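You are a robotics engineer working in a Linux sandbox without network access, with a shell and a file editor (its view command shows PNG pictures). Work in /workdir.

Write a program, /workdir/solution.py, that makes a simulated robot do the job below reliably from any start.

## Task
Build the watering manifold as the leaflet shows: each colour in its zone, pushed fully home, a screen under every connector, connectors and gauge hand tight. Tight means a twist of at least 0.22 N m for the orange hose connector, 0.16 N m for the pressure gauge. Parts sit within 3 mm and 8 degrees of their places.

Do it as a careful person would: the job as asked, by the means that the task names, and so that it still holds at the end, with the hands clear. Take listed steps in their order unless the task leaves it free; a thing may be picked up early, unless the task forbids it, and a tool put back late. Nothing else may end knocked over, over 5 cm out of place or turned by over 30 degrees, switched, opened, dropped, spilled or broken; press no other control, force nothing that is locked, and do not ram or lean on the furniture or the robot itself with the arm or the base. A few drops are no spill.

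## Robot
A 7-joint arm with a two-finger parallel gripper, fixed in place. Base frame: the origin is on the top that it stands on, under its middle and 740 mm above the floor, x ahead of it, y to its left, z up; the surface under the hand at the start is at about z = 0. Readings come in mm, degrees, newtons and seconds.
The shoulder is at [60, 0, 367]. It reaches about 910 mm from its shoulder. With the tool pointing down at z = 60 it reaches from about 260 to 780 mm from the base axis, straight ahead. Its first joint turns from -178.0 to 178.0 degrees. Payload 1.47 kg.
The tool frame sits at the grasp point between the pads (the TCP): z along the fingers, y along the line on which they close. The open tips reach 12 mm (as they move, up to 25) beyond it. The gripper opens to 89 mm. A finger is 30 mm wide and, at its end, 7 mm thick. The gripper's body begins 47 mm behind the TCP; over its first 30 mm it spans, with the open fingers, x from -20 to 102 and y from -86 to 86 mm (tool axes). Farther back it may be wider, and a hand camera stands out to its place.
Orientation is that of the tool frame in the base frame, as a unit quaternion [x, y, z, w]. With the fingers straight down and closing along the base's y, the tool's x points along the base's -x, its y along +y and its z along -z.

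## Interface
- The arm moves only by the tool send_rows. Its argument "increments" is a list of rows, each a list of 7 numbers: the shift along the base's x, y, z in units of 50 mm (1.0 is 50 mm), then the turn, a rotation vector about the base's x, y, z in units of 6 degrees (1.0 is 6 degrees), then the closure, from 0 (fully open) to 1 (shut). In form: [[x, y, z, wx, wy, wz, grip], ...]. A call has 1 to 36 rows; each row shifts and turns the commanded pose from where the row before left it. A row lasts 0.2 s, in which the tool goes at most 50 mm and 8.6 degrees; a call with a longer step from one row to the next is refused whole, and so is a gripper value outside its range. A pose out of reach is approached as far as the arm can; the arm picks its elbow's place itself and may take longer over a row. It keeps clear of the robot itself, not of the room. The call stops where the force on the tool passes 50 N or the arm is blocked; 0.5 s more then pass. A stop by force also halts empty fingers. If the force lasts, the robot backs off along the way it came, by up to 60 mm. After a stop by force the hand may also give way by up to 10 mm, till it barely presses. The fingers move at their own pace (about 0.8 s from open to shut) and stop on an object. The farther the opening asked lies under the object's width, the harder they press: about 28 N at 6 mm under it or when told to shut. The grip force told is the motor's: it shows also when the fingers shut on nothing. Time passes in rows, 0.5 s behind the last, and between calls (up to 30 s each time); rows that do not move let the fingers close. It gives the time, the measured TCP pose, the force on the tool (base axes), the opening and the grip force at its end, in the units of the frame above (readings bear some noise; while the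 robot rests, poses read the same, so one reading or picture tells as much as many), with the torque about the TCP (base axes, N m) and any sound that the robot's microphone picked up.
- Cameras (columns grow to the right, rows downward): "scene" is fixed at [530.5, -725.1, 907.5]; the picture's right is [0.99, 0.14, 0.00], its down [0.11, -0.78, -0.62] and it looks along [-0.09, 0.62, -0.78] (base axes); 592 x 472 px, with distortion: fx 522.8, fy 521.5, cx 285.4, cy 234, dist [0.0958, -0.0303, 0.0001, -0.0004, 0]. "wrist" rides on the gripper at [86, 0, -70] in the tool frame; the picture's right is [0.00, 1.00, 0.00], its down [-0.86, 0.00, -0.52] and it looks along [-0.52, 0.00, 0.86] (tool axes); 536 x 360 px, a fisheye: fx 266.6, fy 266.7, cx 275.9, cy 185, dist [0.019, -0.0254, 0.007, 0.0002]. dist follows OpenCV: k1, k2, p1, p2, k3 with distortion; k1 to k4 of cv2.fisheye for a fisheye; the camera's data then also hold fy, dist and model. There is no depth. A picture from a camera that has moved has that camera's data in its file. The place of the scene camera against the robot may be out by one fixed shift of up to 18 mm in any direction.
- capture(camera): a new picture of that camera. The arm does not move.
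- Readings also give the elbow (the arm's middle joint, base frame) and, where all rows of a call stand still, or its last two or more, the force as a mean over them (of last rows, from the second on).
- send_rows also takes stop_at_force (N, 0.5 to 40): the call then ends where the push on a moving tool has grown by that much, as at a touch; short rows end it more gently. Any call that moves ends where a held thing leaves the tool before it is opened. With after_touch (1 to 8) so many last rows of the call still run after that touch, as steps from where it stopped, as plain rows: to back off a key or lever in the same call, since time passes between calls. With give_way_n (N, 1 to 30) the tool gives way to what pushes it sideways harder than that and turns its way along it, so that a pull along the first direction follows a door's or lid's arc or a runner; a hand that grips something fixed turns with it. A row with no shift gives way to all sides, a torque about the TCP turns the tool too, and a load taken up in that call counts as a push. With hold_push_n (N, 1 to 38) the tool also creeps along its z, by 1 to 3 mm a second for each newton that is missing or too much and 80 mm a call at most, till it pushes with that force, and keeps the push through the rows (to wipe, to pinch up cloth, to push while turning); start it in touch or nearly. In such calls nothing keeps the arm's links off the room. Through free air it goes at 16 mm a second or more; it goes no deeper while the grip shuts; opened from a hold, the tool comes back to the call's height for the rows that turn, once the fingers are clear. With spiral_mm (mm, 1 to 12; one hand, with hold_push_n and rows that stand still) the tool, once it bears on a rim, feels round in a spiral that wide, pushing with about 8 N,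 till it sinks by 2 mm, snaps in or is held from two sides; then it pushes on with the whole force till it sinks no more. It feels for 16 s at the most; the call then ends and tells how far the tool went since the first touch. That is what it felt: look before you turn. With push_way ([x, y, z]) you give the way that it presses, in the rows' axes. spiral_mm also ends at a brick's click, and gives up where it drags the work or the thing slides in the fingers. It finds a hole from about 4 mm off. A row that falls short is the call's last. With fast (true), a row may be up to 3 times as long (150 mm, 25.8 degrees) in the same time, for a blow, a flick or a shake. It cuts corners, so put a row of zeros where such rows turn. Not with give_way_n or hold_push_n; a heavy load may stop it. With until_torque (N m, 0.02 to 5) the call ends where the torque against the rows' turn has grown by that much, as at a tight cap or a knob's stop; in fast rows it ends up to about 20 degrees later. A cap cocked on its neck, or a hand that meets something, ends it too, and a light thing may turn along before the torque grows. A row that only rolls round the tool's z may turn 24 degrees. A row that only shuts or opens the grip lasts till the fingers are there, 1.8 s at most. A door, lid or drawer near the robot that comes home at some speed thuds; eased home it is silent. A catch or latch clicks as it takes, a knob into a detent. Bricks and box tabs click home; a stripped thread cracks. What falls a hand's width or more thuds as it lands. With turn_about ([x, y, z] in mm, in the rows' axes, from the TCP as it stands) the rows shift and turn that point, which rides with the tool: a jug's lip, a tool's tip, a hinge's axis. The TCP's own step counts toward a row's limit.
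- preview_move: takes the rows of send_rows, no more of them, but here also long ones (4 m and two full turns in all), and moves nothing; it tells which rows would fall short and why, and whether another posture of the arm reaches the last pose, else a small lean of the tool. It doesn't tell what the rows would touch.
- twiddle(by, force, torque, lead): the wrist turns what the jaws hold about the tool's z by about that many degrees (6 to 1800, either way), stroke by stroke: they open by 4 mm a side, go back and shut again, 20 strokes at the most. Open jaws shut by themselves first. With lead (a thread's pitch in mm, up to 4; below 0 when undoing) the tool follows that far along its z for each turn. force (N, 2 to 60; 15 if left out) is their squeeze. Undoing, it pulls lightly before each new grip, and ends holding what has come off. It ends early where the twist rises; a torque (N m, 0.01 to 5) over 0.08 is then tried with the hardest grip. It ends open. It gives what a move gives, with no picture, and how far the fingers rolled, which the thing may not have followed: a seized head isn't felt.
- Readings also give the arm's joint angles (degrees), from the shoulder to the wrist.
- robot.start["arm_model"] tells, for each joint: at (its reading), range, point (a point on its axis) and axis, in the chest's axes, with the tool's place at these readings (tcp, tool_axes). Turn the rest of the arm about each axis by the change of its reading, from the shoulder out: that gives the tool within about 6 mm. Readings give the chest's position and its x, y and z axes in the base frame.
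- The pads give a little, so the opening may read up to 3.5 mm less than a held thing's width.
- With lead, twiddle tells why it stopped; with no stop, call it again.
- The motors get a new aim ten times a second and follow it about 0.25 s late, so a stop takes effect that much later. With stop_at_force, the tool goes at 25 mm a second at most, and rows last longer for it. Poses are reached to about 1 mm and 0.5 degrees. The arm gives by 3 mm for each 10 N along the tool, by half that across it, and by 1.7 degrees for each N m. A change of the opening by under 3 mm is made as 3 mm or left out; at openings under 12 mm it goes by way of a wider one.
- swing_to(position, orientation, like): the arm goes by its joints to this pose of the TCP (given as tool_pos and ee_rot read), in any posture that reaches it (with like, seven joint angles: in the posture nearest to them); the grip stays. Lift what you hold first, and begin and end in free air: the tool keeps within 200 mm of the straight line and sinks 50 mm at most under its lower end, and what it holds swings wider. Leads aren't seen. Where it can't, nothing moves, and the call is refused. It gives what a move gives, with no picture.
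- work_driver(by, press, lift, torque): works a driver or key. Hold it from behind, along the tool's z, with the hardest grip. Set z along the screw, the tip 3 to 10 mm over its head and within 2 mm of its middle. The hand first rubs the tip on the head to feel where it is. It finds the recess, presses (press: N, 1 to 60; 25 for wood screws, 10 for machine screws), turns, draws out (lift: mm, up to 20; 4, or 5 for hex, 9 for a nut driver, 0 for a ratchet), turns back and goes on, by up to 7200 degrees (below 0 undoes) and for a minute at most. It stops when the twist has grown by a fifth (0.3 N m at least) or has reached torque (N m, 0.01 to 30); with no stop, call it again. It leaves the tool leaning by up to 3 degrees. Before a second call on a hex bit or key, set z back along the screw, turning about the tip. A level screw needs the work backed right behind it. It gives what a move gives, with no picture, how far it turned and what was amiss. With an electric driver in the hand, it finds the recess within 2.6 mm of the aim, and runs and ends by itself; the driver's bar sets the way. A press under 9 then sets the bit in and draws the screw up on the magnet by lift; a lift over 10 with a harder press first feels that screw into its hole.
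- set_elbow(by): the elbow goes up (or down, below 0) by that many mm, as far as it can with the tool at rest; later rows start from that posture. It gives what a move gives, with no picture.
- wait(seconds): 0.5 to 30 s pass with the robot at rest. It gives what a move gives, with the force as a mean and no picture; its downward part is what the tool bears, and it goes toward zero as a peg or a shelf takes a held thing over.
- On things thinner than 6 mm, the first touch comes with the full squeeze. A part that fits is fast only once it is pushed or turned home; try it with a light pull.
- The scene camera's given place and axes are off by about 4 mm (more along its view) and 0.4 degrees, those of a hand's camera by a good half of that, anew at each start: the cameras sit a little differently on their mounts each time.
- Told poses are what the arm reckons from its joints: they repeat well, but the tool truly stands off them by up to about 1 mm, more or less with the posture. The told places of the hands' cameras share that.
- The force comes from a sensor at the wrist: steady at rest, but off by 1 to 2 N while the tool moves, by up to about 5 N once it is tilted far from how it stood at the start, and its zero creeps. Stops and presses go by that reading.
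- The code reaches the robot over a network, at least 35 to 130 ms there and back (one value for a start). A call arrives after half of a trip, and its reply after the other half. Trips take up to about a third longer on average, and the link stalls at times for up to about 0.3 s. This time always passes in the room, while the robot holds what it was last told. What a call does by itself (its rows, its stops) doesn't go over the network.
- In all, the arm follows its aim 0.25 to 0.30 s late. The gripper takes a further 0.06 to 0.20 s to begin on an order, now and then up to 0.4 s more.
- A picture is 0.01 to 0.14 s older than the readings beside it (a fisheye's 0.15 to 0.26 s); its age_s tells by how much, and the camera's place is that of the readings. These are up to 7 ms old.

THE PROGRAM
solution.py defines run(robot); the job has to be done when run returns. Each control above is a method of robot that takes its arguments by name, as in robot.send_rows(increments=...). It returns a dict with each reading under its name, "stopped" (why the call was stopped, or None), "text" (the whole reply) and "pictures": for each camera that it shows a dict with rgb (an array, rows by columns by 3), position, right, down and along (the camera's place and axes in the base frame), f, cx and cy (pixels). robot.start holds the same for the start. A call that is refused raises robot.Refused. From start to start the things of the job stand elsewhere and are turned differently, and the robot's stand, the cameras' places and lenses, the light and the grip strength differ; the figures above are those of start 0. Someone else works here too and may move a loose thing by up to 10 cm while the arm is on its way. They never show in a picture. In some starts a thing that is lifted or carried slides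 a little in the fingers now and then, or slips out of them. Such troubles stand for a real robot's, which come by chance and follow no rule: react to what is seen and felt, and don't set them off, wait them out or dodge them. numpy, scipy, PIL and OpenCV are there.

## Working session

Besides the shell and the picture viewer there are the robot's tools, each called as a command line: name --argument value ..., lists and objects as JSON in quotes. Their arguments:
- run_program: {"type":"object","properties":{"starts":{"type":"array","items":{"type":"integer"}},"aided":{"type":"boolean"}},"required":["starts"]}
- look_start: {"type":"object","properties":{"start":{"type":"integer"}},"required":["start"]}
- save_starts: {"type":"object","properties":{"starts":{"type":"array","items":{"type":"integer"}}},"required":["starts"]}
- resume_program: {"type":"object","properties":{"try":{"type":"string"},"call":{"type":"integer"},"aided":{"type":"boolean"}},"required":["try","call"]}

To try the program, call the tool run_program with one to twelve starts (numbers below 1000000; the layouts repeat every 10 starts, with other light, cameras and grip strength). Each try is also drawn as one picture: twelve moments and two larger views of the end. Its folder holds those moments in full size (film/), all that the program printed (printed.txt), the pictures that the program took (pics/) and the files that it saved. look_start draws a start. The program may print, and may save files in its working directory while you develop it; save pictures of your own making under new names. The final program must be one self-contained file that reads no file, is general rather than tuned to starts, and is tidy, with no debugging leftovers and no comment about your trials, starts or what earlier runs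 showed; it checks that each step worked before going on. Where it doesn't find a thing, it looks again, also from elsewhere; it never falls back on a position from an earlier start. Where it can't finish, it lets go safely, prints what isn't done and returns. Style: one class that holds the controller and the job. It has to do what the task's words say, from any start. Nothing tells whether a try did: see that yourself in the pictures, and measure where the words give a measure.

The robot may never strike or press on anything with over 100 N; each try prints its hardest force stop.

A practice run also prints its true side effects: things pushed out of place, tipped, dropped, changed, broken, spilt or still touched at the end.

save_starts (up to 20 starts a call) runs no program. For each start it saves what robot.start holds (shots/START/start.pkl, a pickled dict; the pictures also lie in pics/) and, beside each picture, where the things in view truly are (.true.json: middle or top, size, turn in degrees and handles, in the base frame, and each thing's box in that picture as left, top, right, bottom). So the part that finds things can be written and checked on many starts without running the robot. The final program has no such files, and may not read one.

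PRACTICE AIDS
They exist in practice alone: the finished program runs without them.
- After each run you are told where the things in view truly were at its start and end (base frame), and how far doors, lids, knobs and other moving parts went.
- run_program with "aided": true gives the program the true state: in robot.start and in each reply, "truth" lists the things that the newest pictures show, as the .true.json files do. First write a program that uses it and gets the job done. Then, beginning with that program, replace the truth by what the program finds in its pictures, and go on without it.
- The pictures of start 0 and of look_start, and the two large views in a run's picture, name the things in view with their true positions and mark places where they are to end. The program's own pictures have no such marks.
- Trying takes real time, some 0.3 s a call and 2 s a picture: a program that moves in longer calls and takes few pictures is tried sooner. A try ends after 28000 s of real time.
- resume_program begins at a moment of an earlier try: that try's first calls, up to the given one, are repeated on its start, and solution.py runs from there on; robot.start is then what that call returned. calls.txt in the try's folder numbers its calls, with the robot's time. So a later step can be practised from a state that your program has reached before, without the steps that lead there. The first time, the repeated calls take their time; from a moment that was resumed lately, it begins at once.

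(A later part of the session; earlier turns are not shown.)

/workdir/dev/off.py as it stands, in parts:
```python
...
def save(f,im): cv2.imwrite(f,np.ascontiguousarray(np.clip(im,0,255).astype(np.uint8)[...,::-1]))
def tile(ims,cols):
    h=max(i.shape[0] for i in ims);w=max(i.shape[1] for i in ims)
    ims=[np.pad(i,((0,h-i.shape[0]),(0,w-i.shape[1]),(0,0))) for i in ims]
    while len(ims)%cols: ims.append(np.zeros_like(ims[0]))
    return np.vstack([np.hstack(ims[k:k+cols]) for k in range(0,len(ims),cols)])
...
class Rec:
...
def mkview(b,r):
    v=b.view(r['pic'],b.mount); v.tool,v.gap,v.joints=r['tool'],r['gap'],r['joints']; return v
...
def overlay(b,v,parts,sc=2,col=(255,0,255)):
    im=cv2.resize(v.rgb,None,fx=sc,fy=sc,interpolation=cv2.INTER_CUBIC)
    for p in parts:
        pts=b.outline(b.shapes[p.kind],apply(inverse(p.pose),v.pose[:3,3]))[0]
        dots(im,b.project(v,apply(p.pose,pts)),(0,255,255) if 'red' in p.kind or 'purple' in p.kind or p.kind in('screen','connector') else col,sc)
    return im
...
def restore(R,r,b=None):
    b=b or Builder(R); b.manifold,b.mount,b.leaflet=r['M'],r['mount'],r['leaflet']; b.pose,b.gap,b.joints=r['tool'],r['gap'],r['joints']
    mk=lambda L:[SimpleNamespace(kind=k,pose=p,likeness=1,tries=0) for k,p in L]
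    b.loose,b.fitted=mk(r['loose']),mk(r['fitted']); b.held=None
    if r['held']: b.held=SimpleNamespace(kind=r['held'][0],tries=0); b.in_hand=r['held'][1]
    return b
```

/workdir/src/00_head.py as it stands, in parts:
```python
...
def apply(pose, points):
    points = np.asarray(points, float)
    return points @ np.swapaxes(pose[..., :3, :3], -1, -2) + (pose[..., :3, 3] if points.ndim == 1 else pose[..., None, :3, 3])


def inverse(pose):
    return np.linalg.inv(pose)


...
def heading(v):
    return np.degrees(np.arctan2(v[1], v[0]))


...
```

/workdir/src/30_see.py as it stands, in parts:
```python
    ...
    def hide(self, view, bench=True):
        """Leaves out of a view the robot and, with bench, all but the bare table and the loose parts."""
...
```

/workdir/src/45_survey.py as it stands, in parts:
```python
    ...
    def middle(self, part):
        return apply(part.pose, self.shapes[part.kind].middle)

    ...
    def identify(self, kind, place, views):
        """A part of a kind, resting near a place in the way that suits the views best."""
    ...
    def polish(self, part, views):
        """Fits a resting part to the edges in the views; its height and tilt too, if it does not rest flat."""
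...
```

```bash
cd /workdir && cut -c1-200 runs/032_start6/log.txt | grep -v "stop_at_force': 4" | sed -n 1,140p
```

```text
   0    0.0  survey
  42   47.8    -> [461.6 112.5  -2.1   0.    0.  179.8] [ 1.9  0.9 -0.3  0.  -0.2 -0.2]
connector:0.92 connector:0.91 connector:0.91 red valve:0.85 purple riser:0.79 green valve:0.79 grey riser:0.75 gauge:0.69 white riser:0.69 blue valve:0.69 screen:0.64 screen:0.58 screen:0.56
  42   47.8  fit gauge 3
  42   47.8    bring gauge 3
  42   47.8      examine gauge
  49   69.2        -> gauge M[56.4 73.8 21.3] tilt 0 err [ 1.9 -0.2 -0.9] truetilt 0 yaw 114.0
  49   69.2      plan_grasp gauge  
  49   69.2        -> lean 0 b0 s19 w49+16 room 8.2 q [  6.   8.   1. 154.  -0.  18. -73.]
  49   69.2      grasp gauge 
  60   84.5        -> gap 49.2
  60   84.5      carry   240
  64   88.3        see_held [0. 0. 0. 0. 0. 0.] gauge M[120.4  -0.1 130.3] tilt 0 err [ 1.2 -0.  -0.9] truetilt 1 yaw 158.0
  66   89.6      . send {'stop_at_force': 3} [341.4, 112.6, 106.8] F [-0.8, -0.1, 0.2] T [0.02, -0.07, -0.01] gap 49.2 j7 -103.0  stopped in row 12: the force on the tool changed by as much as was ask
  67   92.5      . send {'hold_push_n': 9, 'spiral_mm': 4, 'push_way': [0, 0, -1]} [341.4, 112.6, 106.8] F [0.0, -0.5, -0.2] T [0.02, -0.01, 0.02] gap 49.2 j7 -102.8  stopped in row 3: it sank and bea
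  68   98.1      . send {'hold_push_n': 5, 'until_torque': 0.15} [341.5, 113.3, 105.7] F [-0.5, 1.8, 2.5] T [-0.07, -0.37, 0.01] gap 49.2 j7 159.2  
  68  105.7      holds_fast -0.8
  72  110.5        -> 1.0
  72  110.5      let_go 
  74  113.7    screw_home gauge
  79  122.7      . send {'stop_at_force': 5} [341.5, 113.0, 106.0] F [-0.3, 0.0, 0.1] T [0.0, -0.05, 0.0] gap 62.0 j7 -97.9  
  83  128.3      . send {'hold_push_n': 5, 'until_torque': 0.12} [341.1, 112.9, 105.3] F [-4.4, -3.4, 7.0] T [0.0, -0.05, 0.04] gap 49.2 j7 146.9  
  84  137.5      . send {'hold_push_n': 5} [341.0, 112.9, 105.2] F [-3.3, -3.1, 3.8] T [0.0, -0.07, 0.03] gap 49.2 j7 157.0  
  87  144.4      . send {'stop_at_force': 5} [343.3, 114.0, 105.1] F [-0.4, 0.0, 0.0] T [-0.01, -0.05, 0.0] gap 62.0 j7 -122.9  
  91  148.4      . send {'hold_push_n': 5, 'until_torque': 0.12} [341.4, 113.3, 105.9] F [-4.5, -4.3, 7.2] T [0.13, -0.2, 0.03] gap 49.2 j7 126.8  
  92  155.8      . send {'hold_push_n': 5} [341.4, 113.3, 105.8] F [-2.9, -3.2, 3.8] T [0.01, -0.05, 0.03] gap 49.2 j7 137.1  
  95  162.2      . send {'stop_at_force': 5} [342.3, 113.6, 104.5] F [-0.3, 0.3, -0.1] T [-0.06, -0.05, 0.0] gap 61.2 j7 -122.8  
  99  166.4      . send {'hold_push_n': 5, 'until_torque': 0.12} [341.3, 113.3, 105.4] F [-3.0, -1.2, 6.5] T [0.17, -0.18, 0.03] gap 49.2 j7 125.8  
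 100  175.0      . send {'hold_push_n': 5} [341.3, 113.3, 105.3] F [-2.0, -1.3, 3.5] T [0.21, -0.22, 0.04] gap 49.2 j7 136.4  
 103  180.9      . send {'stop_at_force': 5} [342.2, 113.7, 104.8] F [0.0, 0.2, 0.0] T [-0.04, 0.0, 0.0] gap 60.8 j7 -124.2  
 107  184.9      . send {'hold_push_n': 5, 'until_torque': 0.12} [341.3, 112.6, 105.8] F [-3.2, -3.7, 4.1] T [0.14, -0.24, 0.03] gap 49.2 j7 126.0  
 108  192.3      . send {'hold_push_n': 5} [341.2, 112.7, 105.8] F [-3.8, -3.9, 7.0] T [0.03, -0.03, 0.04] gap 49.2 j7 136.1  
 111  198.7      . send {'stop_at_force': 5} [342.6, 114.3, 105.1] F [-0.2, 0.2, 0.1] T [-0.04, -0.03, 0.0] gap 61.2 j7 -124.7  
 115  202.9      . send {'hold_push_n': 5, 'until_torque': 0.12} [340.5, 112.5, 106.5] F [0.1, -0.4, 0.2] T [0.02, 0.0, -0.14] gap 49.2 j7 2.0  stopped in row 20: the torque grew by the amount asked; 
 116  207.4      . send {'hold_push_n': 5} [340.5, 112.6, 106.4] F [-1.2, -1.3, 3.5] T [-0.02, -0.01, 0.27] gap 49.2 j7 11.5  
 119  211.6      . send {'stop_at_force': 5} [342.3, 113.1, 105.1] F [-0.2, 0.1, 0.1] T [-0.04, -0.03, 0.0] gap 61.2 j7 -47.3  
 122  215.6      tighten 0.23
 123  215.6        . send {'hold_push_n': 14} [341.5, 113.4, 107.2] F [-5.3, -2.6, 12.9] T [-0.05, -0.02, 0.28] gap 49.2 j7 -44.2  
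 124  218.0        -> 0.28
 126  221.9    press gauge 0
 130  226.2      feel 
 132  228.2        . send {'stop_at_force': 3} [341.7, 113.7, 127.9] F [-0.6, 0.2, 0.8] T [-0.05, -0.03, 0.01] gap 0.0 j7 -99.0  stopped in row 9: the force on the tool changed by as much as was aske
 132  230.7        -> 1.68
 133  231.7      -> 1.68
 133  231.7  fit white riser 0
 133  231.7    bring white riser 0
 133  231.7      examine white riser
 140  239.5        -> white riser M[  50.7 -220.    13.2] tilt 90 err [ 2.7 -0.4  0.1] truetilt 90 yaw -133.0
 140  239.5      plan_grasp white riser  
 140  239.5        -> lean 14 b75 s37 w26+16 room 6.9 q [ 56.  28.  -5. 123. -24.  32. -65.]
 140  239.5      grasp white riser 
 149  254.4        -> gap 26.8
 149  254.4      carry   0
 154  262.1        see_held [0. 0. 0. 0. 0. 0.] white riser M[-119.8    0.1  131.1] tilt 0 err [ 1.4 -2.  -1.1] truetilt 0 yaw 104.0
 158  264.9      . send {'stop_at_force': 3} [576.6, 131.7, 112.6] F [0.3, 0.3, 0.0] T [-0.03, 0.04, -0.1] gap 26.8 j7 144.1  stopped in row 9: the force on the tool changed by as much as was aske
 159  267.2      . send {'hold_push_n': 9, 'spiral_mm': 4, 'push_way': [0, 0, -1]} [575.7, 132.5, 96.0] F [-0.3, 0.4, 1.6] T [-0.07, 0.06, -0.14] gap 26.8 j7 146.0  stopped in row 3: it sank and bears
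 159  283.2      let_go 
 161  285.8    press white riser 38 True
 166  292.9      feel 
 168  294.9        . send {'stop_at_force': 3} [581.5, 111.6, 140.2] F [-0.1, 0.0, 1.1] T [-0.02, 0.02, 0.0] gap 0.0 j7 131.7  stopped in row 8: the force on the tool changed by as much as was aske
 168  297.1        -> 2.98
 169  297.1      . send {'hold_push_n': 38, 'give_way_n': 1} [581.2, 111.6, 138.7] F [-1.3, 0.0, 37.5] T [0.0, 0.04, -0.01] gap 0.0 j7 131.6 snap 
 172  303.1      feel 
 174  304.2        . send {'stop_at_force': 3} [576.6, 111.8, 139.3] F [0.3, -0.1, 2.6] T [0.01, 0.04, 0.01] gap 0.0 j7 131.3  stopped in row 3: the force on the tool changed by as much as was aske
 174  305.3        -> 2.08
 175  306.3      -> 2.08
 175  306.3  fit grey riser 1
 175  306.3    bring grey riser 1
 175  306.3      examine grey riser
 182  313.8        -> grey riser M[-245.1 -111.2   13.2] tilt 90 err [ 2.1 -2.2  0.1] truetilt 90 yaw 91.0
 182  313.8      plan_grasp grey riser  
 182  313.8        -> lean 10 b89 s45 w26+16 room 5.7 q [ 8. 59. 11. 68.  0. 51. 13.]
 182  313.8      grasp grey riser 
 192  328.6        -> gap 26.4
 192  328.6      carry   0
 196  335.1        see_held [0. 0. 0. 0. 0. 0.] grey riser M[-40.1   0.2 138.4] tilt 0 err [ 1.7 -1.9  0.3] truetilt 1 yaw 99.0
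 200  337.8      . send {'stop_at_force': 3} [495.2, 132.3, 107.4] F [-0.1, -0.1, -0.5] T [-0.07, 0.03, -0.14] gap 26.4 j7 150.2  stopped in row 13: the force on the tool changed by as much as was ask
 201  341.0      . send {'hold_push_n': 9, 'spiral_mm': 4, 'push_way': [0, 0, -1]} [493.1, 132.6, 97.8] F [18.9, -3.3, 2.6] T [-0.01, -0.31, 0.08] gap 26.4 j7 152.6  
 203  361.2      let_go 
 205  364.6    press grey riser 38 True
 210  371.7      feel 
 212  373.7        . send {'stop_at_force': 3} [502.4, 112.1, 154.2] F [-0.2, 0.3, 0.8] T [-0.06, -0.01, 0.0] gap 0.0 j7 130.7  stopped in row 8: the force on the tool changed by as much as was aske
 212  375.9        -> 2.98
 213  375.9      . send {'hold_push_n': 38, 'give_way_n': 1} [501.9, 112.3, 152.6] F [-0.9, 0.3, 37.8] T [0.0, 0.02, -0.01] gap 0.0 j7 131.0 snap 
 216  381.9      feel 
 218  382.9        . send {'stop_at_force': 3} [499.0, 112.5, 152.7] F [-0.5, 0.0, 0.6] T [-0.02, -0.06, 0.0] gap 0.0 j7 130.7  stopped in row 5: the force on the tool changed by as much as was aske
 218  384.5        -> 1.48
 219  385.5      -> 1.48
 219  385.5  fit purple riser 2
 219  385.5    bring purple riser 2
 219  385.5      examine purple riser
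 226  392.8        -> purple riser M[-171.7 -222.9   13.2] tilt 90 err [ 1.  -0.2  0.1] truetilt 90 yaw 54.0
 226  392.8      plan_grasp purple riser  
 226  392.8        -> lean 0 b89 s45 w26+16 room 10.3 q [29. 56.  1. 72. -1. 52. 67.]
 226  392.8      grasp purple riser 
 237  409.4        -> gap 26.4
 237  409.4      carry   0
 241  414.5        see_held [0. 0. 0. 0. 0. 0.] purple riser M[ 40.5  -0.3 145.3] tilt 0 err [ 0.1 -2.1  0.2] truetilt 1 yaw 82.0
 245  417.3      . send {'stop_at_force': 3} [424.5, 132.3, 114.7] F [-0.2, 0.3, 0.8] T [-0.14, 0.07, -0.16] gap 26.4 j7 150.9  stopped in row 8: the force on the tool changed by as much as was aske
 246  419.4      . send {'hold_push_n': 9, 'spiral_mm': 4, 'push_way': [0, 0, -1]} [423.0, 133.0, 97.4] F [-0.8, 0.2, 1.7] T [-0.08, 0.07, -0.12] gap 26.4 j7 151.8  stopped in row 3: it sank and bears
 247  439.3      let_go 
 249  442.2    press purple riser 38 True
 252  447.6      feel 
 254  449.6        . send {'stop_at_force': 3} [421.4, 112.5, 168.0] F [-0.2, 0.3, 0.9] T [-0.06, -0.05, 0.0] gap 0.0 j7 137.1  stopped in row 7: the force on the tool changed by as much as was aske
 254  451.6        -> 2.78
 255  451.6      . send {'hold_push_n': 38, 'give_way_n': 1} [421.7, 112.4, 166.4] F [-0.8, 1.7, 36.5] T [0.03, 0.02, -0.04] gap 0.0 j7 137.6 snap 
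 258  457.6      feel 
 260  458.6        . send {'stop_at_force': 3} [418.5, 113.1, 166.6] F [-0.5, -0.3, 1.0] T [0.0, 0.0, 0.01] gap 0.0 j7 138.1  stopped in row 8: the force on the tool changed by as much as was aske
 260  460.7        -> 1.38
 261  461.7      -> 1.38
 261  461.7  fit red valve 0
 261  461.7    bring red valve 0
 261  461.7      examine red valve
 268  468.1        -> red valve M[288.1 176.7  15.7] tilt 90 err [-0.1 -0.2 -1.4] truetilt 90 yaw -176.0
 268  468.1      plan_grasp red valve  
 268  468.1        -> None
 268  468.1      plan_grasp red valve  
 268  468.1        -> None
 268  468.1  !! Setback: there is no way to take the red valve
 268  468.1  fit red valve 0
 268  468.1    bring red valve 0
 268  468.1      examine red valve
 277  482.6        -> red valve M[288.6 176.   16. ] tilt 91 err [-0.6  0.5 -1.2] truetilt 90 yaw -176.0
 277  482.6      plan_grasp red valve  
 277  482.6        -> None
 277  482.6      plan_grasp red valve  
 277  482.6        -> None
 277  482.6  !! Setback: there is no way to take the red valve
 277  482.6  fit red valve 0
 277  482.6    bring red valve 0
 277  482.6      examine red valve
 277  482.6  !! Setback: no clear way for the arm
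 277  482.6  fit red valve 0
 277  482.6    bring red valve 0
 277  482.6      examine red valve
 286  496.7        -> red valve M[287.8 176.   15.8] tilt 90 err [ 0.1  0.5 -1.3] truetilt 90 yaw -176.0
 286  496.7      plan_grasp red valve  
 286  496.7        -> None
 286  496.7      plan_grasp red valve  
 286  496.7        -> None
```

View /workdir/runs/032_start6/film.png

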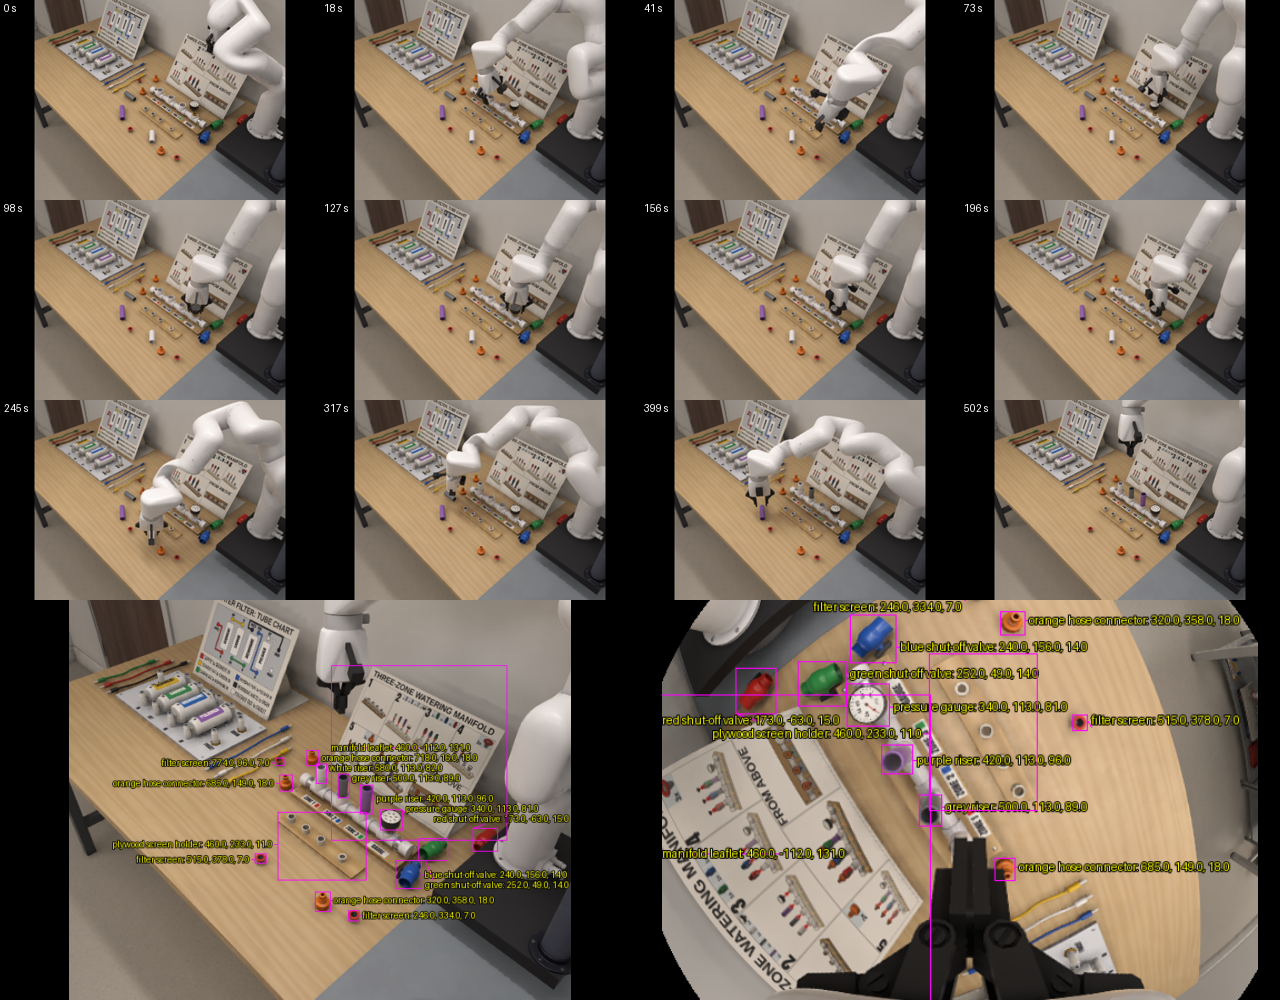

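```bash
cd /workdir/dev && export OMP_NUM_THREADS=1 OPENBLAS_NUM_THREADS=1 && time python3 t14.py 6; cat > t21.py <<'E'
from off import *
R=Rec('/workdir/runs/032_start6/rec.pkl')
r=[r for r in R.rec if r['call']==268][0]
b=restore(R,r)
print(apply(inverse(b.manifold),b.leaflet[:3,3]), heading((inverse(b.manifold)@b.leaflet)[:,0]))
part=[p for p in b.loose if p.kind=='red valve'][0]
vs=[b.hide(mkview(b,x)) for x in R.rec if x['call'] in range(262,269)]
f=b.polish(b.identify('red valve',b.middle(part),vs),vs); print(f.pose, part.pose)
save('../v/a.png',tile([overlay(b,v,[f],1) for v in vs],2))
E
python3 t21.py
```

```text
6 gauge l0 b0 s19 x0 w49+16 r7.9 1s | whier l0 b89 s46 x0 w26+16 r10.5 1s | greer l14 b75 s52 x0 w26+16 r7.2 1s | purer l0 b89 s44 x0 w26+16 r10.4 1s | NONE red valve [282. 178.  19.] | bluve l10 b89 s30 x0 w38+16 r4.9 1s | greve l10 b90 s36 x0 w38+16 r4.5 1s | scren l14 b14 s12 x0 w24+15 r7.6 1s | scren l0 b0 s11 x0 w24+15 r12.1 1s | scren l0 b0 s11 x0 w24+15 r12.1 1s | conor l0 b0 s3 x0 w34+16 r4.5 0s | conor l0 b0 s3 x0 w34+16 r5.6 0s | conor l0 b0 s3 x0 w34+16 r5.6 0s
[ -1.91 130.53   0.  ] -1.1969671167649414
[[ -0.84  -0.53  -0.07 180.96]
 [ -0.05  -0.04   1.   -95.54]
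 [ -0.53   0.84   0.01  17.09]
 [  0.     0.     0.     1.  ]] [[ -0.85  -0.53  -0.07 181.77]
 [ -0.07  -0.03   1.   -95.39]
 [ -0.53   0.85  -0.01  17.57]
 [  0.     0.     0.     1.  ]]
real	0m13.067s
user	0m12.759s
sys	0m0.207s
```

View /workdir/v/a.png

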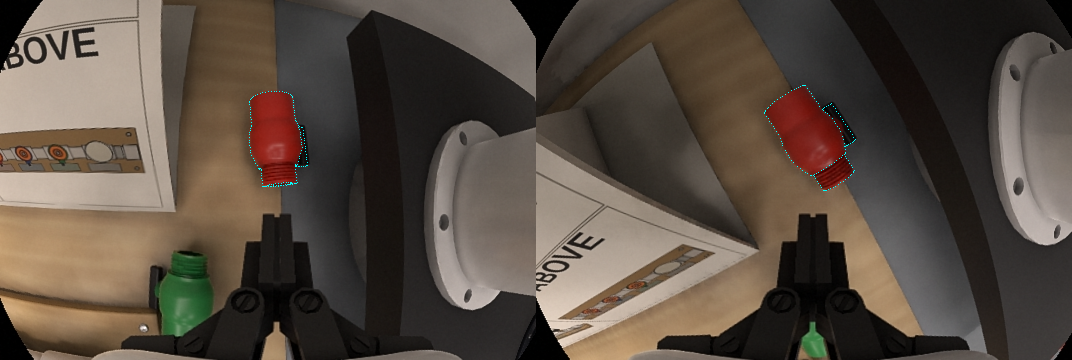

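run_program --starts '[2,5,8]' --aided true

```text
start 2: the program ran to its end; ended at 852 s after 535 calls; force stops 1, the hardest at 50 N; side effects: none; picture: runs/033_start2/film.png
truly, at the start (base frame, mm): filter screen middle [570.0, 243.0, 7.0], turned 10.0 degrees; filter screen middle [363.0, 126.0, 7.0], turned -149.0 degrees; filter screen middle [407.0, -24.0, 7.0], turned -169.0 degrees; white riser middle [711.0, 258.0, 11.0], turned -162.0 degrees; red shut-off valve middle [218.0, 172.0, 14.0], turned 81.0 degrees; orange hose connector middle [460.0, -5.0, 18.0], turned -70.0 degrees; grey riser middle [587.0, 323.0, 11.0], turned -55.0 degrees; blue shut-off valve middle [346.0, -20.0, 14.0], turned 1.0 degrees; orange hose connector middle [675.0, 72.0, 18.0], turned 149.0 degrees; purple riser middle [618.0, -6.0, 11.0], turned 94.0 degrees; green shut-off valve middle [294.0, 366.0, 14.0], turned 180.0 degrees; orange hose connector middle [459.0, 296.0, 18.0], turned 144.0 degrees; pressure gauge middle [317.0, 270.0, 20.0], turned 60.0 degrees; plywood screen holder middle [460.0, 183.0, 11.0], turned 180.0 degrees; manifold leaflet middle [460.0, -166.0, 131.0], turned -180.0 degrees
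truly, at the end (base frame, mm): 
462 Setback: the screen has been moved
468 Setback: there is no way to take the screen
514 Setback: there is no way to take the screen
520 Setback: there is no way to take the screen
526 Setback: there is no way to take the screen
532 Setback: there is no way to take the screen
532 Giving up: it has gone wrong too often
535 Not done: screen at port 3, connector at port 1, connector at port 2, connector at port 3
calls 535 clock 852.1 cpu 49

start 5: the program ran to its end; ended at 1478 s after 915 calls; force stops 6, the hardest at 98 N; side effects: none; picture: runs/033_start5/film.png
truly, at the start (base frame, mm): filter screen middle [420.0, 328.0, 7.0], turned 71.0 degrees; filter screen middle [794.0, -49.0, 7.0], turned 132.0 degrees; filter screen middle [785.0, 204.0, 7.0], turned 14.0 degrees; white riser middle [755.0, 52.0, 11.0], turned -154.0 degrees; red shut-off valve middle [506.0, -10.0, 17.0], turned 115.0 degrees; orange hose connector middle [718.0, 164.0, 18.0], turned -27.0 degrees; grey riser middle [644.0, 361.0, 11.0], turned 28.0 degrees; blue shut-off valve middle [413.0, -24.0, 14.0], turned 168.0 degrees; orange hose connector middle [687.0, 277.0, 18.0], turned 130.0 degrees; purple riser middle [523.0, 284.0, 11.0], turned -124.0 degrees; green shut-off valve middle [251.0, -21.0, 14.0], turned -60.0 degrees; orange hose connector middle [336.0, 139.0, 18.0], turned -102.0 degrees; pressure gauge middle [339.0, 332.0, 20.0], turned 106.0 degrees; plywood screen holder middle [510.0, 183.0, 11.0], turned 180.0 degrees
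truly, at the end (base frame, mm): white riser middle [630.0, 63.0, 82.0], turned 99.0 degrees; red shut-off valve middle [630.0, 70.0, 127.0], turned 178.0 degrees; orange hose connector middle [550.0, 64.0, 184.0], turned -104.0 degrees; grey riser middle [550.0, 63.0, 89.0], turned 82.0 degrees; blue shut-off valve middle [551.0, 70.0, 141.0], turned 176.0 degrees; orange hose connector middle [396.0, 304.0, 80.0], turned -106.0 degrees; purple riser middle [470.0, 63.0, 96.0], turned 12.0 degrees; green shut-off valve middle [390.0, 307.0, 31.0], turned -112.0 degrees; orange hose connector middle [631.0, 63.0, 170.0], turned 156.0 degrees; pressure gauge middle [390.0, 63.0, 81.0], turned -158.0 degrees; plywood screen holder middle [510.0, 183.0, 11.0], turned 180.0 degrees
368 Setback: no clear way for the arm
368 Setback: no clear way for the arm
887 Setback: the thread of the connector has not caught
894 Setback: stopped in row 1: the force on the tool passed its limit at 98 N (the readings are from after the stop); the commanded pose is now the measured one
898 Setback: stopped in row 1: the force on the tool passed its limit at 64 N (the readings are from after the stop); the commanded pose is now the measured one
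902 Setback: stopped in row 1: the force on the tool passed its limit at 62 N (the readings are from after the stop); the commanded pose is now the measured one
902 Giving up: it has gone wrong too often
906 Setback: stopped in row 1: the force on the tool passed its limit at 65 N (the readings are from after the stop); the commanded pose is now the measured one
910 Setback: stopped in row 1: the force on the tool passed its limit at 63 N (the readings are from after the stop); the commanded pose is now the measured one
914 Setback: stopped in row 1: the force on the tool passed its limit at 56 N (the readings are from after the stop); the commanded pose is now the measured one
915 Not done: connector at port 3
calls 915 clock 1478.2 cpu 61

start 8: the program ran to its end; ended at 1757 s after 1032 calls; force stops 8, the hardest at 80 N; side effects: none; picture: runs/033_start8/film.png
truly, at the start (base frame, mm): filter screen middle [347.0, -229.0, 9.0], turned -79.0 degrees; filter screen middle [119.0, -170.0, 9.0], turned 38.0 degrees; filter screen middle [431.0, 146.0, 9.0], turned 177.0 degrees; white riser middle [545.0, 34.0, 13.0], turned 171.0 degrees; red shut-off valve middle [195.0, -302.0, 16.0], turned -149.0 degrees; orange hose connector middle [361.0, 142.0, 20.0], turned 144.0 degrees; grey riser middle [437.0, -143.0, 13.0], turned 113.0 degrees; blue shut-off valve middle [214.0, 12.0, 16.0], turned -39.0 degrees; orange hose connector middle [691.0, -65.0, 20.0], turned 76.0 degrees; purple riser middle [491.0, 106.0, 13.0], turned -69.0 degrees; green shut-off valve middle [252.0, -405.0, 16.0], turned -135.0 degrees; orange hose connector middle [278.0, 60.0, 20.0], turned 160.0 degrees; pressure gauge middle [403.0, 38.0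, 22.0], turned 53.0 degrees; yellow stem plug middle [495.0, 219.0, 7.0], turned 45.0 degrees; plywood screen holder middle [267.0, -40.0, 13.0], turned -135.0 degrees; yellow tube middle [571.0, 143.0, 5.0]
truly, at the end (base frame, mm): green shut-off valve middle [435.0, 210.0, 33.0], turned 158.0 degrees; orange hose connector middle [432.0, 204.0, 82.0], turned 14.0 degrees; pressure gauge middle [267.0, -210.0, 83.0], turned 146.0 degrees; yellow stem plug middle [495.0, 219.0, 7.0], turned 45.0 degrees; white stem plug middle [527.0, 251.0, 7.0], turned 45.0 degrees; yellow tube middle [571.0, 143.0, 5.0]; white tube middle [617.0, 161.0, 4.0]; blue tube middle [663.0, 179.0, 4.0]; yellow stem plug middle [646.0, 68.0, 7.0], turned 45.0 degrees; plywood screen holder middle [267.0, -40.0, 13.0], turned -135.0 degrees; white stem plug middle [706.0, 71.0, 7.0], turned 45.0 degrees; blue stem plug middle [766.0, 75.0, 7.0], turned 45.0 degrees
187 Setback: the grey riser slipped out of the fingers
300 Setback: the fingers did not shut on the red valve as they should
316 Setback: the fingers did not shut on the red valve as they should
378 Setback: the fingers did not shut on the blue valve as they should
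399 Setback: the blue valve cannot be brought to its place as it is held
930 Setback: the handle of the blue valve stays turned
1004 Setback: the thread of the connector has not caught
1011 Setback: stopped in row 1: the force on the tool passed its limit at 78 N (the readings are from after the stop); the commanded pose is now the measured one
1015 Setback: stopped in row 1: the force on the tool passed its limit at 71 N (the readings are from after the stop); the commanded pose is now the measured one
1019 Setback: stopped in row 1: the force on the tool passed its limit at 80 N (the readings are from after the stop); the commanded pose is now the measured one
1019 Giving up: it has gone wrong too often
1023 Setback: stopped in row 1: the force on the tool passed its limit at 69 N (the readings are from after the stop); the commanded pose is now the measured one
1027 Setback: stopped in row 1: the force on the tool passed its limit at 57 N (the readings are from after the stop); the commanded pose is now the measured one
1031 Setback: stopped in row 1: the force on the tool passed its limit at 80 N (the readings are from after the stop); the commanded pose is now the measured one
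1032 Not done: connector at port 3
calls 1032 clock 1757.0 cpu 71
```

```bash
cd /workdir && cat > dev/lg.sh <<'E'
#!/bin/bash
# lg.sh run from to
awk -v a=$2 -v b=$3 '$1>=a && $1<=b' /workdir/runs/$1/log.txt | grep -v "stop_at_force': 4}.*j7 [-0-9.]*  *$" | sed -E "s/stopped in row ([0-9]+): the force on the tool changed.*/S\1/; s/'//g; s/, /,/g; s/ +/ /g; s/hold_push_n/hp/; s/stop_at_force/sf/; s/until_torque/ut/; s/,push_way: \[0,0,-1\]//; s/\. send //" | cut -c1-${4:-170}
E
chmod +x dev/lg.sh; dev/lg.sh 033_start5 255 700 | grep -v "examine\|plan_grasp\|carry\|let_go\|feel $\|bring"
```

```text
 262 436.1 -> red valve M[ 4.1 72.7 18.7] tilt 88 err [-0.1 0.7 0.1] truetilt 90 yaw 115.0
 262 436.1 -> lean 23 b74 s29 w38+16 room 3.3 q [ -9. 38. 1. 104. 10. 61. -42.]
 262 436.1 grasp red valve 
 274 453.9 -> gap 38.8
 278 460.6 see_held [0. 0. 0. 0. 0. 0.] red valve M[-127.1 -0.2 177.9] tilt 0 err [ 0.2 -0.5 -0.8] truetilt 2 yaw 92.0
 282 463.4 {sf: 3} [620.1,82.7,144.8] F [1.5,-0.8,-0.9] T [-0.01,-0.07,0.01] gap 38.8 j7 145.3 S11
 283 466.2 {hp: 9,spiral_mm: 4} [620.2,83.3,135.8] F [-0.2,-0.4,1.0] T [-0.02,-0.02,0.01] gap 38.8 j7 146.3 stopped in row 3: it sank and bears again,or is held from two 
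 285 472.3 press red valve 38 True
 292 480.9 {sf: 3} [630.4,63.5,189.9] F [-0.4,-0.1,1.1] T [0.01,-0.06,-0.01] gap 0.0 j7 126.0 S6
 292 482.8 -> 5.5
 293 482.8 {hp: 38,give_way_n: 1} [630.2,63.0,184.4] F [-2.3,0.7,37.1] T [0.08,-0.04,-0.02] gap 0.0 j7 126.7 snap 
 298 490.0 {sf: 3} [626.4,62.3,184.7] F [0.1,-0.6,1.2] T [0.04,-0.06,-0.02] gap 0.0 j7 125.3 S3
 298 491.3 -> 0.3
 299 492.3 -> 0.3
 299 492.3 fit blue valve 1
 308 502.5 -> blue valve M[97.2 87. 15.8] tilt 90 err [-0.1 0.4 0.2] truetilt 90 yaw 168.0
 308 502.5 -> lean 14 b75 s23 w38+16 room 6.4 q [ -3. 13. 5. 146. -34. 29. 135.]
 308 502.5 grasp blue valve 
 321 522.9 -> gap 38.4
 325 529.2 see_held [0. 0. 0. 0. 0. 0.] blue valve M[-46.7 1.2 191.7] tilt 0 err [0.7 0.1 0.1] truetilt 0 yaw 75.0
 329 532.1 {sf: 3} [544.3,83.0,151.3] F [-0.3,-0.1,-0.6] T [0.01,-0.03,0.0] gap 38.4 j7 -27.8 S14
 330 535.4 {hp: 9,spiral_mm: 4} [544.7,83.4,142.8] F [-1.0,-0.4,0.4] T [0.05,0.02,-0.04] gap 38.4 j7 -28.3 stopped in row 3: it sank and bears again,or is held from two s
 332 548.2 press blue valve 38 True
 339 556.8 {sf: 3} [549.9,63.5,202.6] F [-0.6,-0.1,1.1] T [0.01,-0.05,-0.01] gap 0.0 j7 -22.9 S7
 339 558.8 -> 4.4
 340 558.8 {hp: 38,give_way_n: 1} [549.9,62.4,198.0] F [-1.0,0.0,37.1] T [-0.01,-0.03,-0.01] gap 0.0 j7 -22.8 snap 
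 345 566.0 {sf: 3} [546.6,63.4,198.8] F [-0.5,0.3,0.9] T [0.0,-0.05,-0.02] gap 0.0 j7 -23.2 S3
 345 567.2 -> 0.6
 346 568.2 -> 0.6
 346 568.2 fit green valve 2
 356 583.7 -> green valve M[258.8 85.2 15.9] tilt 90 err [ 0.2 -0.7 0.3] truetilt 90 yaw -60.0
 356 583.7 -> lean 10 b89 s30 w38+16 room 11.8 q [-72. 28. 67. 151. 141. -29. -1.]
 356 583.7 grasp green valve 
 368 606.9 -> gap 38.8
 368 606.9 !! Setback: no clear way for the arm
 368 606.9 set_down
 368 606.9 !! Setback: no clear way for the arm
 368 606.9 set_down
 375 617.6 see_held [0. 0. 0. 0. 0. 0.] green valve M[ 137.7 -246.4 60.9] tilt 90 err [ 0.5 -0.2 0.2] truetilt 90 yaw 90.0
 377 618.5 {sf: 2} [369.4,307.3,40.6] F [-0.3,0.1,0.7] T [0.02,-0.05,0.0] gap 38.8 j7 61.8 S16
 379 625.0 fit green valve 2
 385 631.2 -> green valve M[ 139.3 -246.9 16. ] tilt 93 err [-0.2 1.3 0.3] truetilt 90 yaw 90.0
 385 631.2 -> lean 17 b74 s29 w38+16 room 13.3 q [ 37. 29. 1. 119. 14. 47. 27.]
 385 631.2 grasp green valve 
 394 646.8 -> gap 38.4
 398 652.4 see_held [0. 0. 0. 0. 0. 0.] green valve M[ 35. 4.6 205.8] tilt 0 err [ 0. -0.2 -0.9] truetilt 2 yaw 43.0
 402 655.1 {sf: 3} [475.8,83.5,157.3] F [-0.2,0.1,1.5] T [0.08,-0.09,0.01] gap 38.4 j7 146.8 
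 404 663.4 press green valve 38 True
 411 672.5 {sf: 3} [470.5,63.5,212.7] F [-0.4,0.2,1.3] T [0.0,-0.09,-0.01] gap 0.0 j7 129.1 S13
 411 675.6 -> 0.4
 412 675.6 {hp: 38,give_way_n: 1} [472.1,64.1,212.3] F [-3.2,0.8,37.3] T [0.05,-0.01,0.0] gap 0.0 j7 130.4 
 421 687.8 {sf: 3} [468.8,63.6,213.0] F [-0.3,0.0,1.2] T [0.01,-0.09,-0.01] gap 0.0 j7 128.8 S5
 421 689.3 -> 0.7
 422 690.3 -> 0.7
 422 690.3 fit screen 0
 430 699.9 -> screen M[-284. 112.1 9.1] tilt 0 err [0. 0.2 0.5] truetilt 0 yaw 132.0
 430 699.9 -> lean 14 b14 s12 w24+15 room 9.6 q [-3. 56. -1. 76. 5. 33. -9.]
 430 699.9 grasp screen 
 441 715.6 -> gap 11.2
 445 719.6 see_held [0. 0. 0. 0. 0. 0.] screen M[-119.8 -0.2 208.1] tilt 0 err [-0.1 0.6 0.4] truetilt 0 yaw 151.0
 449 722.5 {sf: 3} [624.9,62.0,187.4] F [-0.7,0.1,1.3] T [-0.02,-0.05,-0.02] gap 11.2 j7 -19.2 S17
 451 729.6 press screen 5 False
 457 736.3 {sf: 3} [630.2,63.1,187.4] F [-0.6,-0.2,1.2] T [0.03,-0.07,-0.01] gap 0.0 j7 -22.4 S11
 457 739.1 -> 0.3
 458 739.1 {hp: 5,give_way_n: 1} [629.8,63.1,187.3] F [0.9,-0.7,3.6] T [0.02,-0.1,0.0] gap 0.0 j7 -22.3 
 463 745.7 {sf: 3} [630.3,63.0,187.7] F [-0.8,-0.2,1.2] T [0.02,-0.1,-0.01] gap 0.0 j7 -22.7 S11
 463 748.6 -> 0.6
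 464 749.6 -> 0.6
 464 749.6 fit screen 1
 471 757.6 -> screen M[-275. -141.4 9.1] tilt 0 err [0.1 0.7 0.5] truetilt 0 yaw 14.0
 471 757.6 -> lean 14 b14 s12 w24+15 room 9.6 q [16. 60. 0. 69. -2. 36. 5.]
 471 757.6 grasp screen 
 483 775.7 -> gap 11.2
 487 780.0 see_held [0. 0. 0. 0. 0. 0.] screen M[-39.7 0.2 222. ] tilt 0 err [-0.2 0.1 0.4] truetilt 0 yaw 7.0
 489 781.3 {sf: 3} [546.2,62.6,201.7] F [-0.3,0.1,2.4] T [0.0,-0.04,-0.01] gap 11.6 j7 1.9 
 491 788.1 press screen 5 False
 497 794.8 {sf: 3} [550.7,63.2,201.8] F [-0.6,0.1,1.4] T [-0.01,-0.08,0.0] gap 0.0 j7 6.4 S10
 497 797.4 -> 0.6
 498 797.4 {hp: 5,give_way_n: 1} [550.4,63.2,201.7] F [0.0,-0.7,4.0] T [0.01,-0.07,0.01] gap 0.0 j7 6.5 
 503 803.8 {sf: 3} [549.9,63.0,201.8] F [-0.7,0.0,1.3] T [0.0,-0.08,0.0] gap 0.0 j7 6.4 S11
 503 806.6 -> 0.6
 504 807.6 -> 0.6
 504 807.6 fit screen 2
 511 815.1 -> screen M[ 90.3 -264.7 9.1] tilt 0 err [-0.1 0.1 0.5] truetilt 0 yaw 71.0
 511 815.1 -> lean 0 b0 s11 w24+15 room 12.1 q [ 46. 27. -4. 125. 3. 29. 103.]
 511 815.1 grasp screen 
 520 829.4 -> gap 11.2
 524 833.3 see_held [0. 0. 0. 0. 0. 0.] screen M[ 40.3 0.1 236.4] tilt 0 err [-0.3 0.3 0.8] truetilt 1 yaw 44.0
 526 834.6 {sf: 3} [470.3,63.5,214.2] F [-0.5,0.0,0.6] T [0.0,-0.09,0.0] gap 11.2 j7 98.4 
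 528 841.4 press screen 5 False
 532 846.1 {sf: 3} [470.7,63.4,215.4] F [-0.7,-0.1,1.4] T [-0.01,-0.1,0.0] gap 0.0 j7 98.4 S12
 532 849.0 -> 0.0
 533 849.0 {hp: 5,give_way_n: 1} [470.8,63.7,215.3] F [-0.8,-0.5,4.4] T [0.01,-0.1,-0.01] gap 0.0 j7 98.9 
 536 854.0 {sf: 3} [470.1,63.5,215.5] F [-0.7,-0.2,0.5] T [0.04,-0.12,0.0] gap 0.0 j7 98.8 S13
 536 857.2 -> 0.1
 537 858.2 -> 0.1
 537 858.2 fit connector 0
 544 866.0 -> connector M[174.5 -75.8 20.1] tilt 0 err [-0.4 0.2 0.4] truetilt 0 yaw -102.0
 544 866.0 -> lean 0 b0 s3 w34+16 room 5.6 q [ 29. 7. -2. 161. 1. 12. 118.]
 544 866.0 grasp connector 
 556 882.6 -> gap 34.4
 560 889.7 see_held [0. 0. 0. 0. 0. 0.] connector M[-119.9 -0. 220.4] tilt 0 err [-0.1 0.4 0.7] truetilt 0 yaw 80.0
 562 891.0 {sf: 3} [630.2,63.7,186.0] F [-1.5,-0.4,1.2] T [0.03,-0.05,0.0] gap 34.4 j7 -73.0 S13
 563 894.1 {hp: 9,spiral_mm: 4} [628.6,63.3,185.2] F [0.1,5.5,6.2] T [0.2,-0.02,-0.02] gap 34.4 j7 -71.8 
 567 914.9 {hp: 5,ut: 0.15} [629.3,61.1,183.9] F [-0.4,4.3,4.3] T [0.26,-0.09,0.03] gap 34.4 j7 139.0 
 567 921.7 holds_fast 0.6
 575 931.4 -> 1.0
 577 934.6 screw_home connector
 584 944.4 {sf: 5} [628.3,61.5,177.4] F [-0.6,0.1,0.8] T [-0.01,-0.11,0.0] gap 47.2 j7 -76.1 
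 588 950.8 {hp: 5,ut: 0.12} [630.0,63.1,176.9] F [-0.6,0.3,5.8] T [0.07,-0.18,0.03] gap 34.4 j7 129.4 
 589 958.8 {hp: 5} [630.1,63.0,176.9] F [-1.2,0.4,5.2] T [0.01,-0.21,0.03] gap 34.4 j7 138.7 
 592 965.6 {sf: 5} [628.7,61.3,179.4] F [-0.6,0.1,0.3] T [-0.01,-0.12,-0.01] gap 46.4 j7 -100.1 
 596 969.8 {hp: 5,ut: 0.12} [629.8,63.2,177.8] F [1.5,1.6,4.7] T [0.02,-0.21,0.03] gap 34.4 j7 127.4 
 597 978.1 {hp: 5} [629.7,63.1,177.7] F [1.5,1.6,5.3] T [0.05,-0.19,0.03] gap 34.4 j7 136.8 
 600 984.6 {sf: 5} [628.6,61.7,179.4] F [-0.7,0.0,0.4] T [0.0,-0.12,0.0] gap 46.4 j7 -102.2 
 604 988.6 {hp: 5,ut: 0.12} [629.9,63.3,177.0] F [2.7,3.7,4.1] T [0.11,-0.18,0.04] gap 34.4 j7 127.6 
 605 998.0 {hp: 5} [629.9,63.1,177.0] F [2.9,3.7,4.5] T [0.09,-0.19,0.04] gap 34.4 j7 136.7 
 608 1004.8 {sf: 5} [626.4,60.1,175.1] F [-0.6,-0.2,0.5] T [0.04,-0.1,-0.01] gap 46.4 j7 -102.6 
 612 1008.8 {hp: 5,ut: 0.12} [629.0,63.5,178.7] F [0.4,0.5,1.3] T [0.06,-0.11,-0.06] gap 34.4 j7 -10.9 stopped in row 17: the torque grew by the amount asked; the command
 613 1012.6 {hp: 5} [629.6,63.5,178.6] F [-1.2,0.2,4.4] T [0.03,-0.02,0.18] gap 34.4 j7 -2.2 
 616 1017.0 {sf: 5} [628.0,61.4,176.3] F [-0.9,0.2,0.8] T [-0.02,-0.15,0.0] gap 46.4 j7 -38.9 
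 619 1021.0 tighten 0.29000000000000004
 620 1021.0 {hp: 14} [629.7,62.9,178.4] F [-5.4,-0.6,14.4] T [0.05,0.05,0.17] gap 34.4 j7 -36.1 
 621 1022.2 {hp: 14} [630.1,63.1,178.3] F [-4.0,-0.6,12.5] T [0.01,-0.08,0.16] gap 34.4 j7 -32.3 
 622 1023.5 {hp: 14} [630.3,62.7,178.1] F [-6.6,1.0,14.9] T [0.05,0.02,0.08] gap 34.4 j7 -32.3 
 623 1024.3 {hp: 14} [630.8,62.6,178.1] F [-5.4,1.1,13.1] T [0.05,0.01,0.21] gap 34.4 j7 -28.8 
 624 1025.5 {hp: 14} [631.1,62.6,178.3] F [-5.7,1.3,13.3] T [0.07,0.0,0.21] gap 34.4 j7 -25.2 
 625 1026.7 {hp: 14} [631.2,62.5,178.3] F [-9.0,2.9,16.0] T [0.09,0.04,0.1] gap 34.4 j7 -25.2 
 626 1027.5 {hp: 14} [631.2,62.4,178.1] F [-6.6,1.9,13.8] T [0.1,0.12,0.2] gap 34.4 j7 -21.8 
 627 1028.7 {hp: 14} [631.3,62.3,178.1] F [-8.6,3.5,14.7] T [0.1,0.1,0.12] gap 34.4 j7 -21.8 
 628 1029.5 {hp: 14} [631.6,62.2,178.0] F [-7.6,3.9,12.8] T [0.18,0.06,0.2] gap 34.4 j7 -18.5 
 629 1030.7 {hp: 14} [631.7,62.0,177.9] F [-10.7,5.4,15.3] T [0.19,0.11,0.09] gap 34.4 j7 -18.5 
 630 1031.5 {hp: 14} [632.1,61.5,177.7] F [-9.5,5.3,13.5] T [0.22,0.15,0.2] gap 34.4 j7 -15.3 
 631 1032.9 {hp: 14} [632.1,61.4,177.7] F [-8.7,7.1,13.1] T [0.22,0.15,0.11] gap 34.4 j7 -15.3 
 632 1033.7 {hp: 14} [632.3,61.4,177.4] F [-8.3,6.7,12.9] T [0.25,0.09,0.24] gap 34.4 j7 -11.5 
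 633 1034.9 {hp: 14} [632.3,61.4,177.1] F [-8.9,6.9,13.3] T [0.18,0.08,0.27] gap 34.4 j7 -8.1 
 634 1036.1 {hp: 14} [632.4,61.4,176.6] F [-8.4,7.0,13.0] T [0.18,0.07,0.25] gap 34.4 j7 -4.4 
 635 1037.3 {hp: 14} [632.4,61.3,176.6] F [-8.3,9.4,12.8] T [0.17,0.06,0.14] gap 34.4 j7 -4.4 
 636 1038.1 {hp: 14} [632.8,61.2,176.0] F [-8.9,9.2,13.1] T [0.25,0.08,0.22] gap 34.4 j7 -1.1 
 637 1039.2 {hp: 14} [633.0,61.1,175.9] F [-11.8,10.8,15.7] T [0.29,0.12,0.13] gap 34.4 j7 -1.1 
 638 1040.0 {hp: 14} [633.1,61.2,175.3] F [-7.6,11.5,12.1] T [0.37,0.04,0.19] gap 34.4 j7 2.4 
 639 1041.2 {hp: 14} [633.2,61.1,175.3] F [-9.5,12.5,13.3] T [0.36,0.07,0.13] gap 34.4 j7 2.4 
 640 1042.0 {hp: 14} [633.4,60.9,174.8] F [-8.5,12.8,14.0] T [0.33,0.09,0.23] gap 34.4 j7 6.0 
 641 1043.2 {hp: 14} [633.4,60.9,174.8] F [-9.2,13.7,14.3] T [0.35,0.1,0.15] gap 34.4 j7 6.1 
 642 1044.0 {hp: 14} [633.3,60.5,174.3] F [-8.7,14.1,14.1] T [0.35,0.13,0.24] gap 34.4 j7 9.5 
 643 1045.2 {hp: 14} [633.5,60.3,173.9] F [-8.1,13.9,13.7] T [0.35,0.11,0.22] gap 34.4 j7 12.9 
 644 1046.4 {hp: 14} [633.2,60.1,173.6] F [-8.5,13.6,14.2] T [0.51,0.14,0.21] gap 34.4 j7 16.6 
 645 1047.6 {hp: 14} [633.4,59.6,173.7] F [-7.3,14.2,13.8] T [0.52,0.07,0.17] gap 34.4 j7 20.2 
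 646 1048.8 {hp: 14} [633.7,59.4,173.7] F [-8.1,12.8,14.1] T [0.43,0.15,0.27] gap 34.4 j7 23.8 
 647 1050.0 {hp: 14} [634.1,58.8,173.7] F [-5.8,13.8,13.0] T [0.33,0.08,0.2] gap 34.4 j7 27.8 
 648 1051.2 {hp: 14} [634.6,58.4,173.4] F [-4.9,12.5,12.7] T [0.31,0.07,0.23] gap 34.4 j7 31.4 
 649 1052.4 {hp: 14} [634.8,58.0,173.0] F [-6.4,11.3,14.8] T [0.22,0.13,0.27] gap 34.4 j7 35.1 
 650 1053.6 {hp: 14} [634.6,57.7,172.8] F [-5.8,11.7,13.5] T [0.35,0.16,0.23] gap 34.4 j7 38.8 
 651 1054.8 {hp: 14} [634.5,57.3,172.7] F [-5.9,11.1,13.4] T [0.27,0.11,0.2] gap 34.4 j7 42.5 
 652 1056.0 {hp: 14} [634.3,56.9,172.8] F [-6.2,11.0,15.1] T [0.36,0.22,0.17] gap 34.4 j7 46.1 
 653 1057.2 {hp: 14} [634.2,56.6,172.7] F [-7.6,10.7,14.0] T [0.2,0.24,0.32] gap 34.4 j7 50.1 
 654 1059.7 -> 0.32
 656 1065.9 align red valve
 656 1065.9 measure_handle red valve
 662 1071.7 -> -148.75
 666 1076.5 {sf: 5} [630.0,63.5,147.3] F [-0.5,0.0,0.6] T [0.01,-0.09,0.0] gap 46.4 j7 34.3 
 672 1093.1 measure_handle red valve
 678 1099.0 -> -4.89
 680 1100.7 {sf: 5} [629.7,63.5,147.5] F [-0.5,0.0,0.6] T [0.01,-0.08,0.0] gap 47.6 j7 -51.3 
 686 1112.7 measure_handle red valve
 692 1117.8 -> 4.53
 694 1119.8 {sf: 5} [630.0,63.5,147.7] F [-0.7,0.0,0.6] T [0.01,-0.12,0.01] gap 47.6 j7 -63.7 
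 700 1131.8 measure_handle red valve
```

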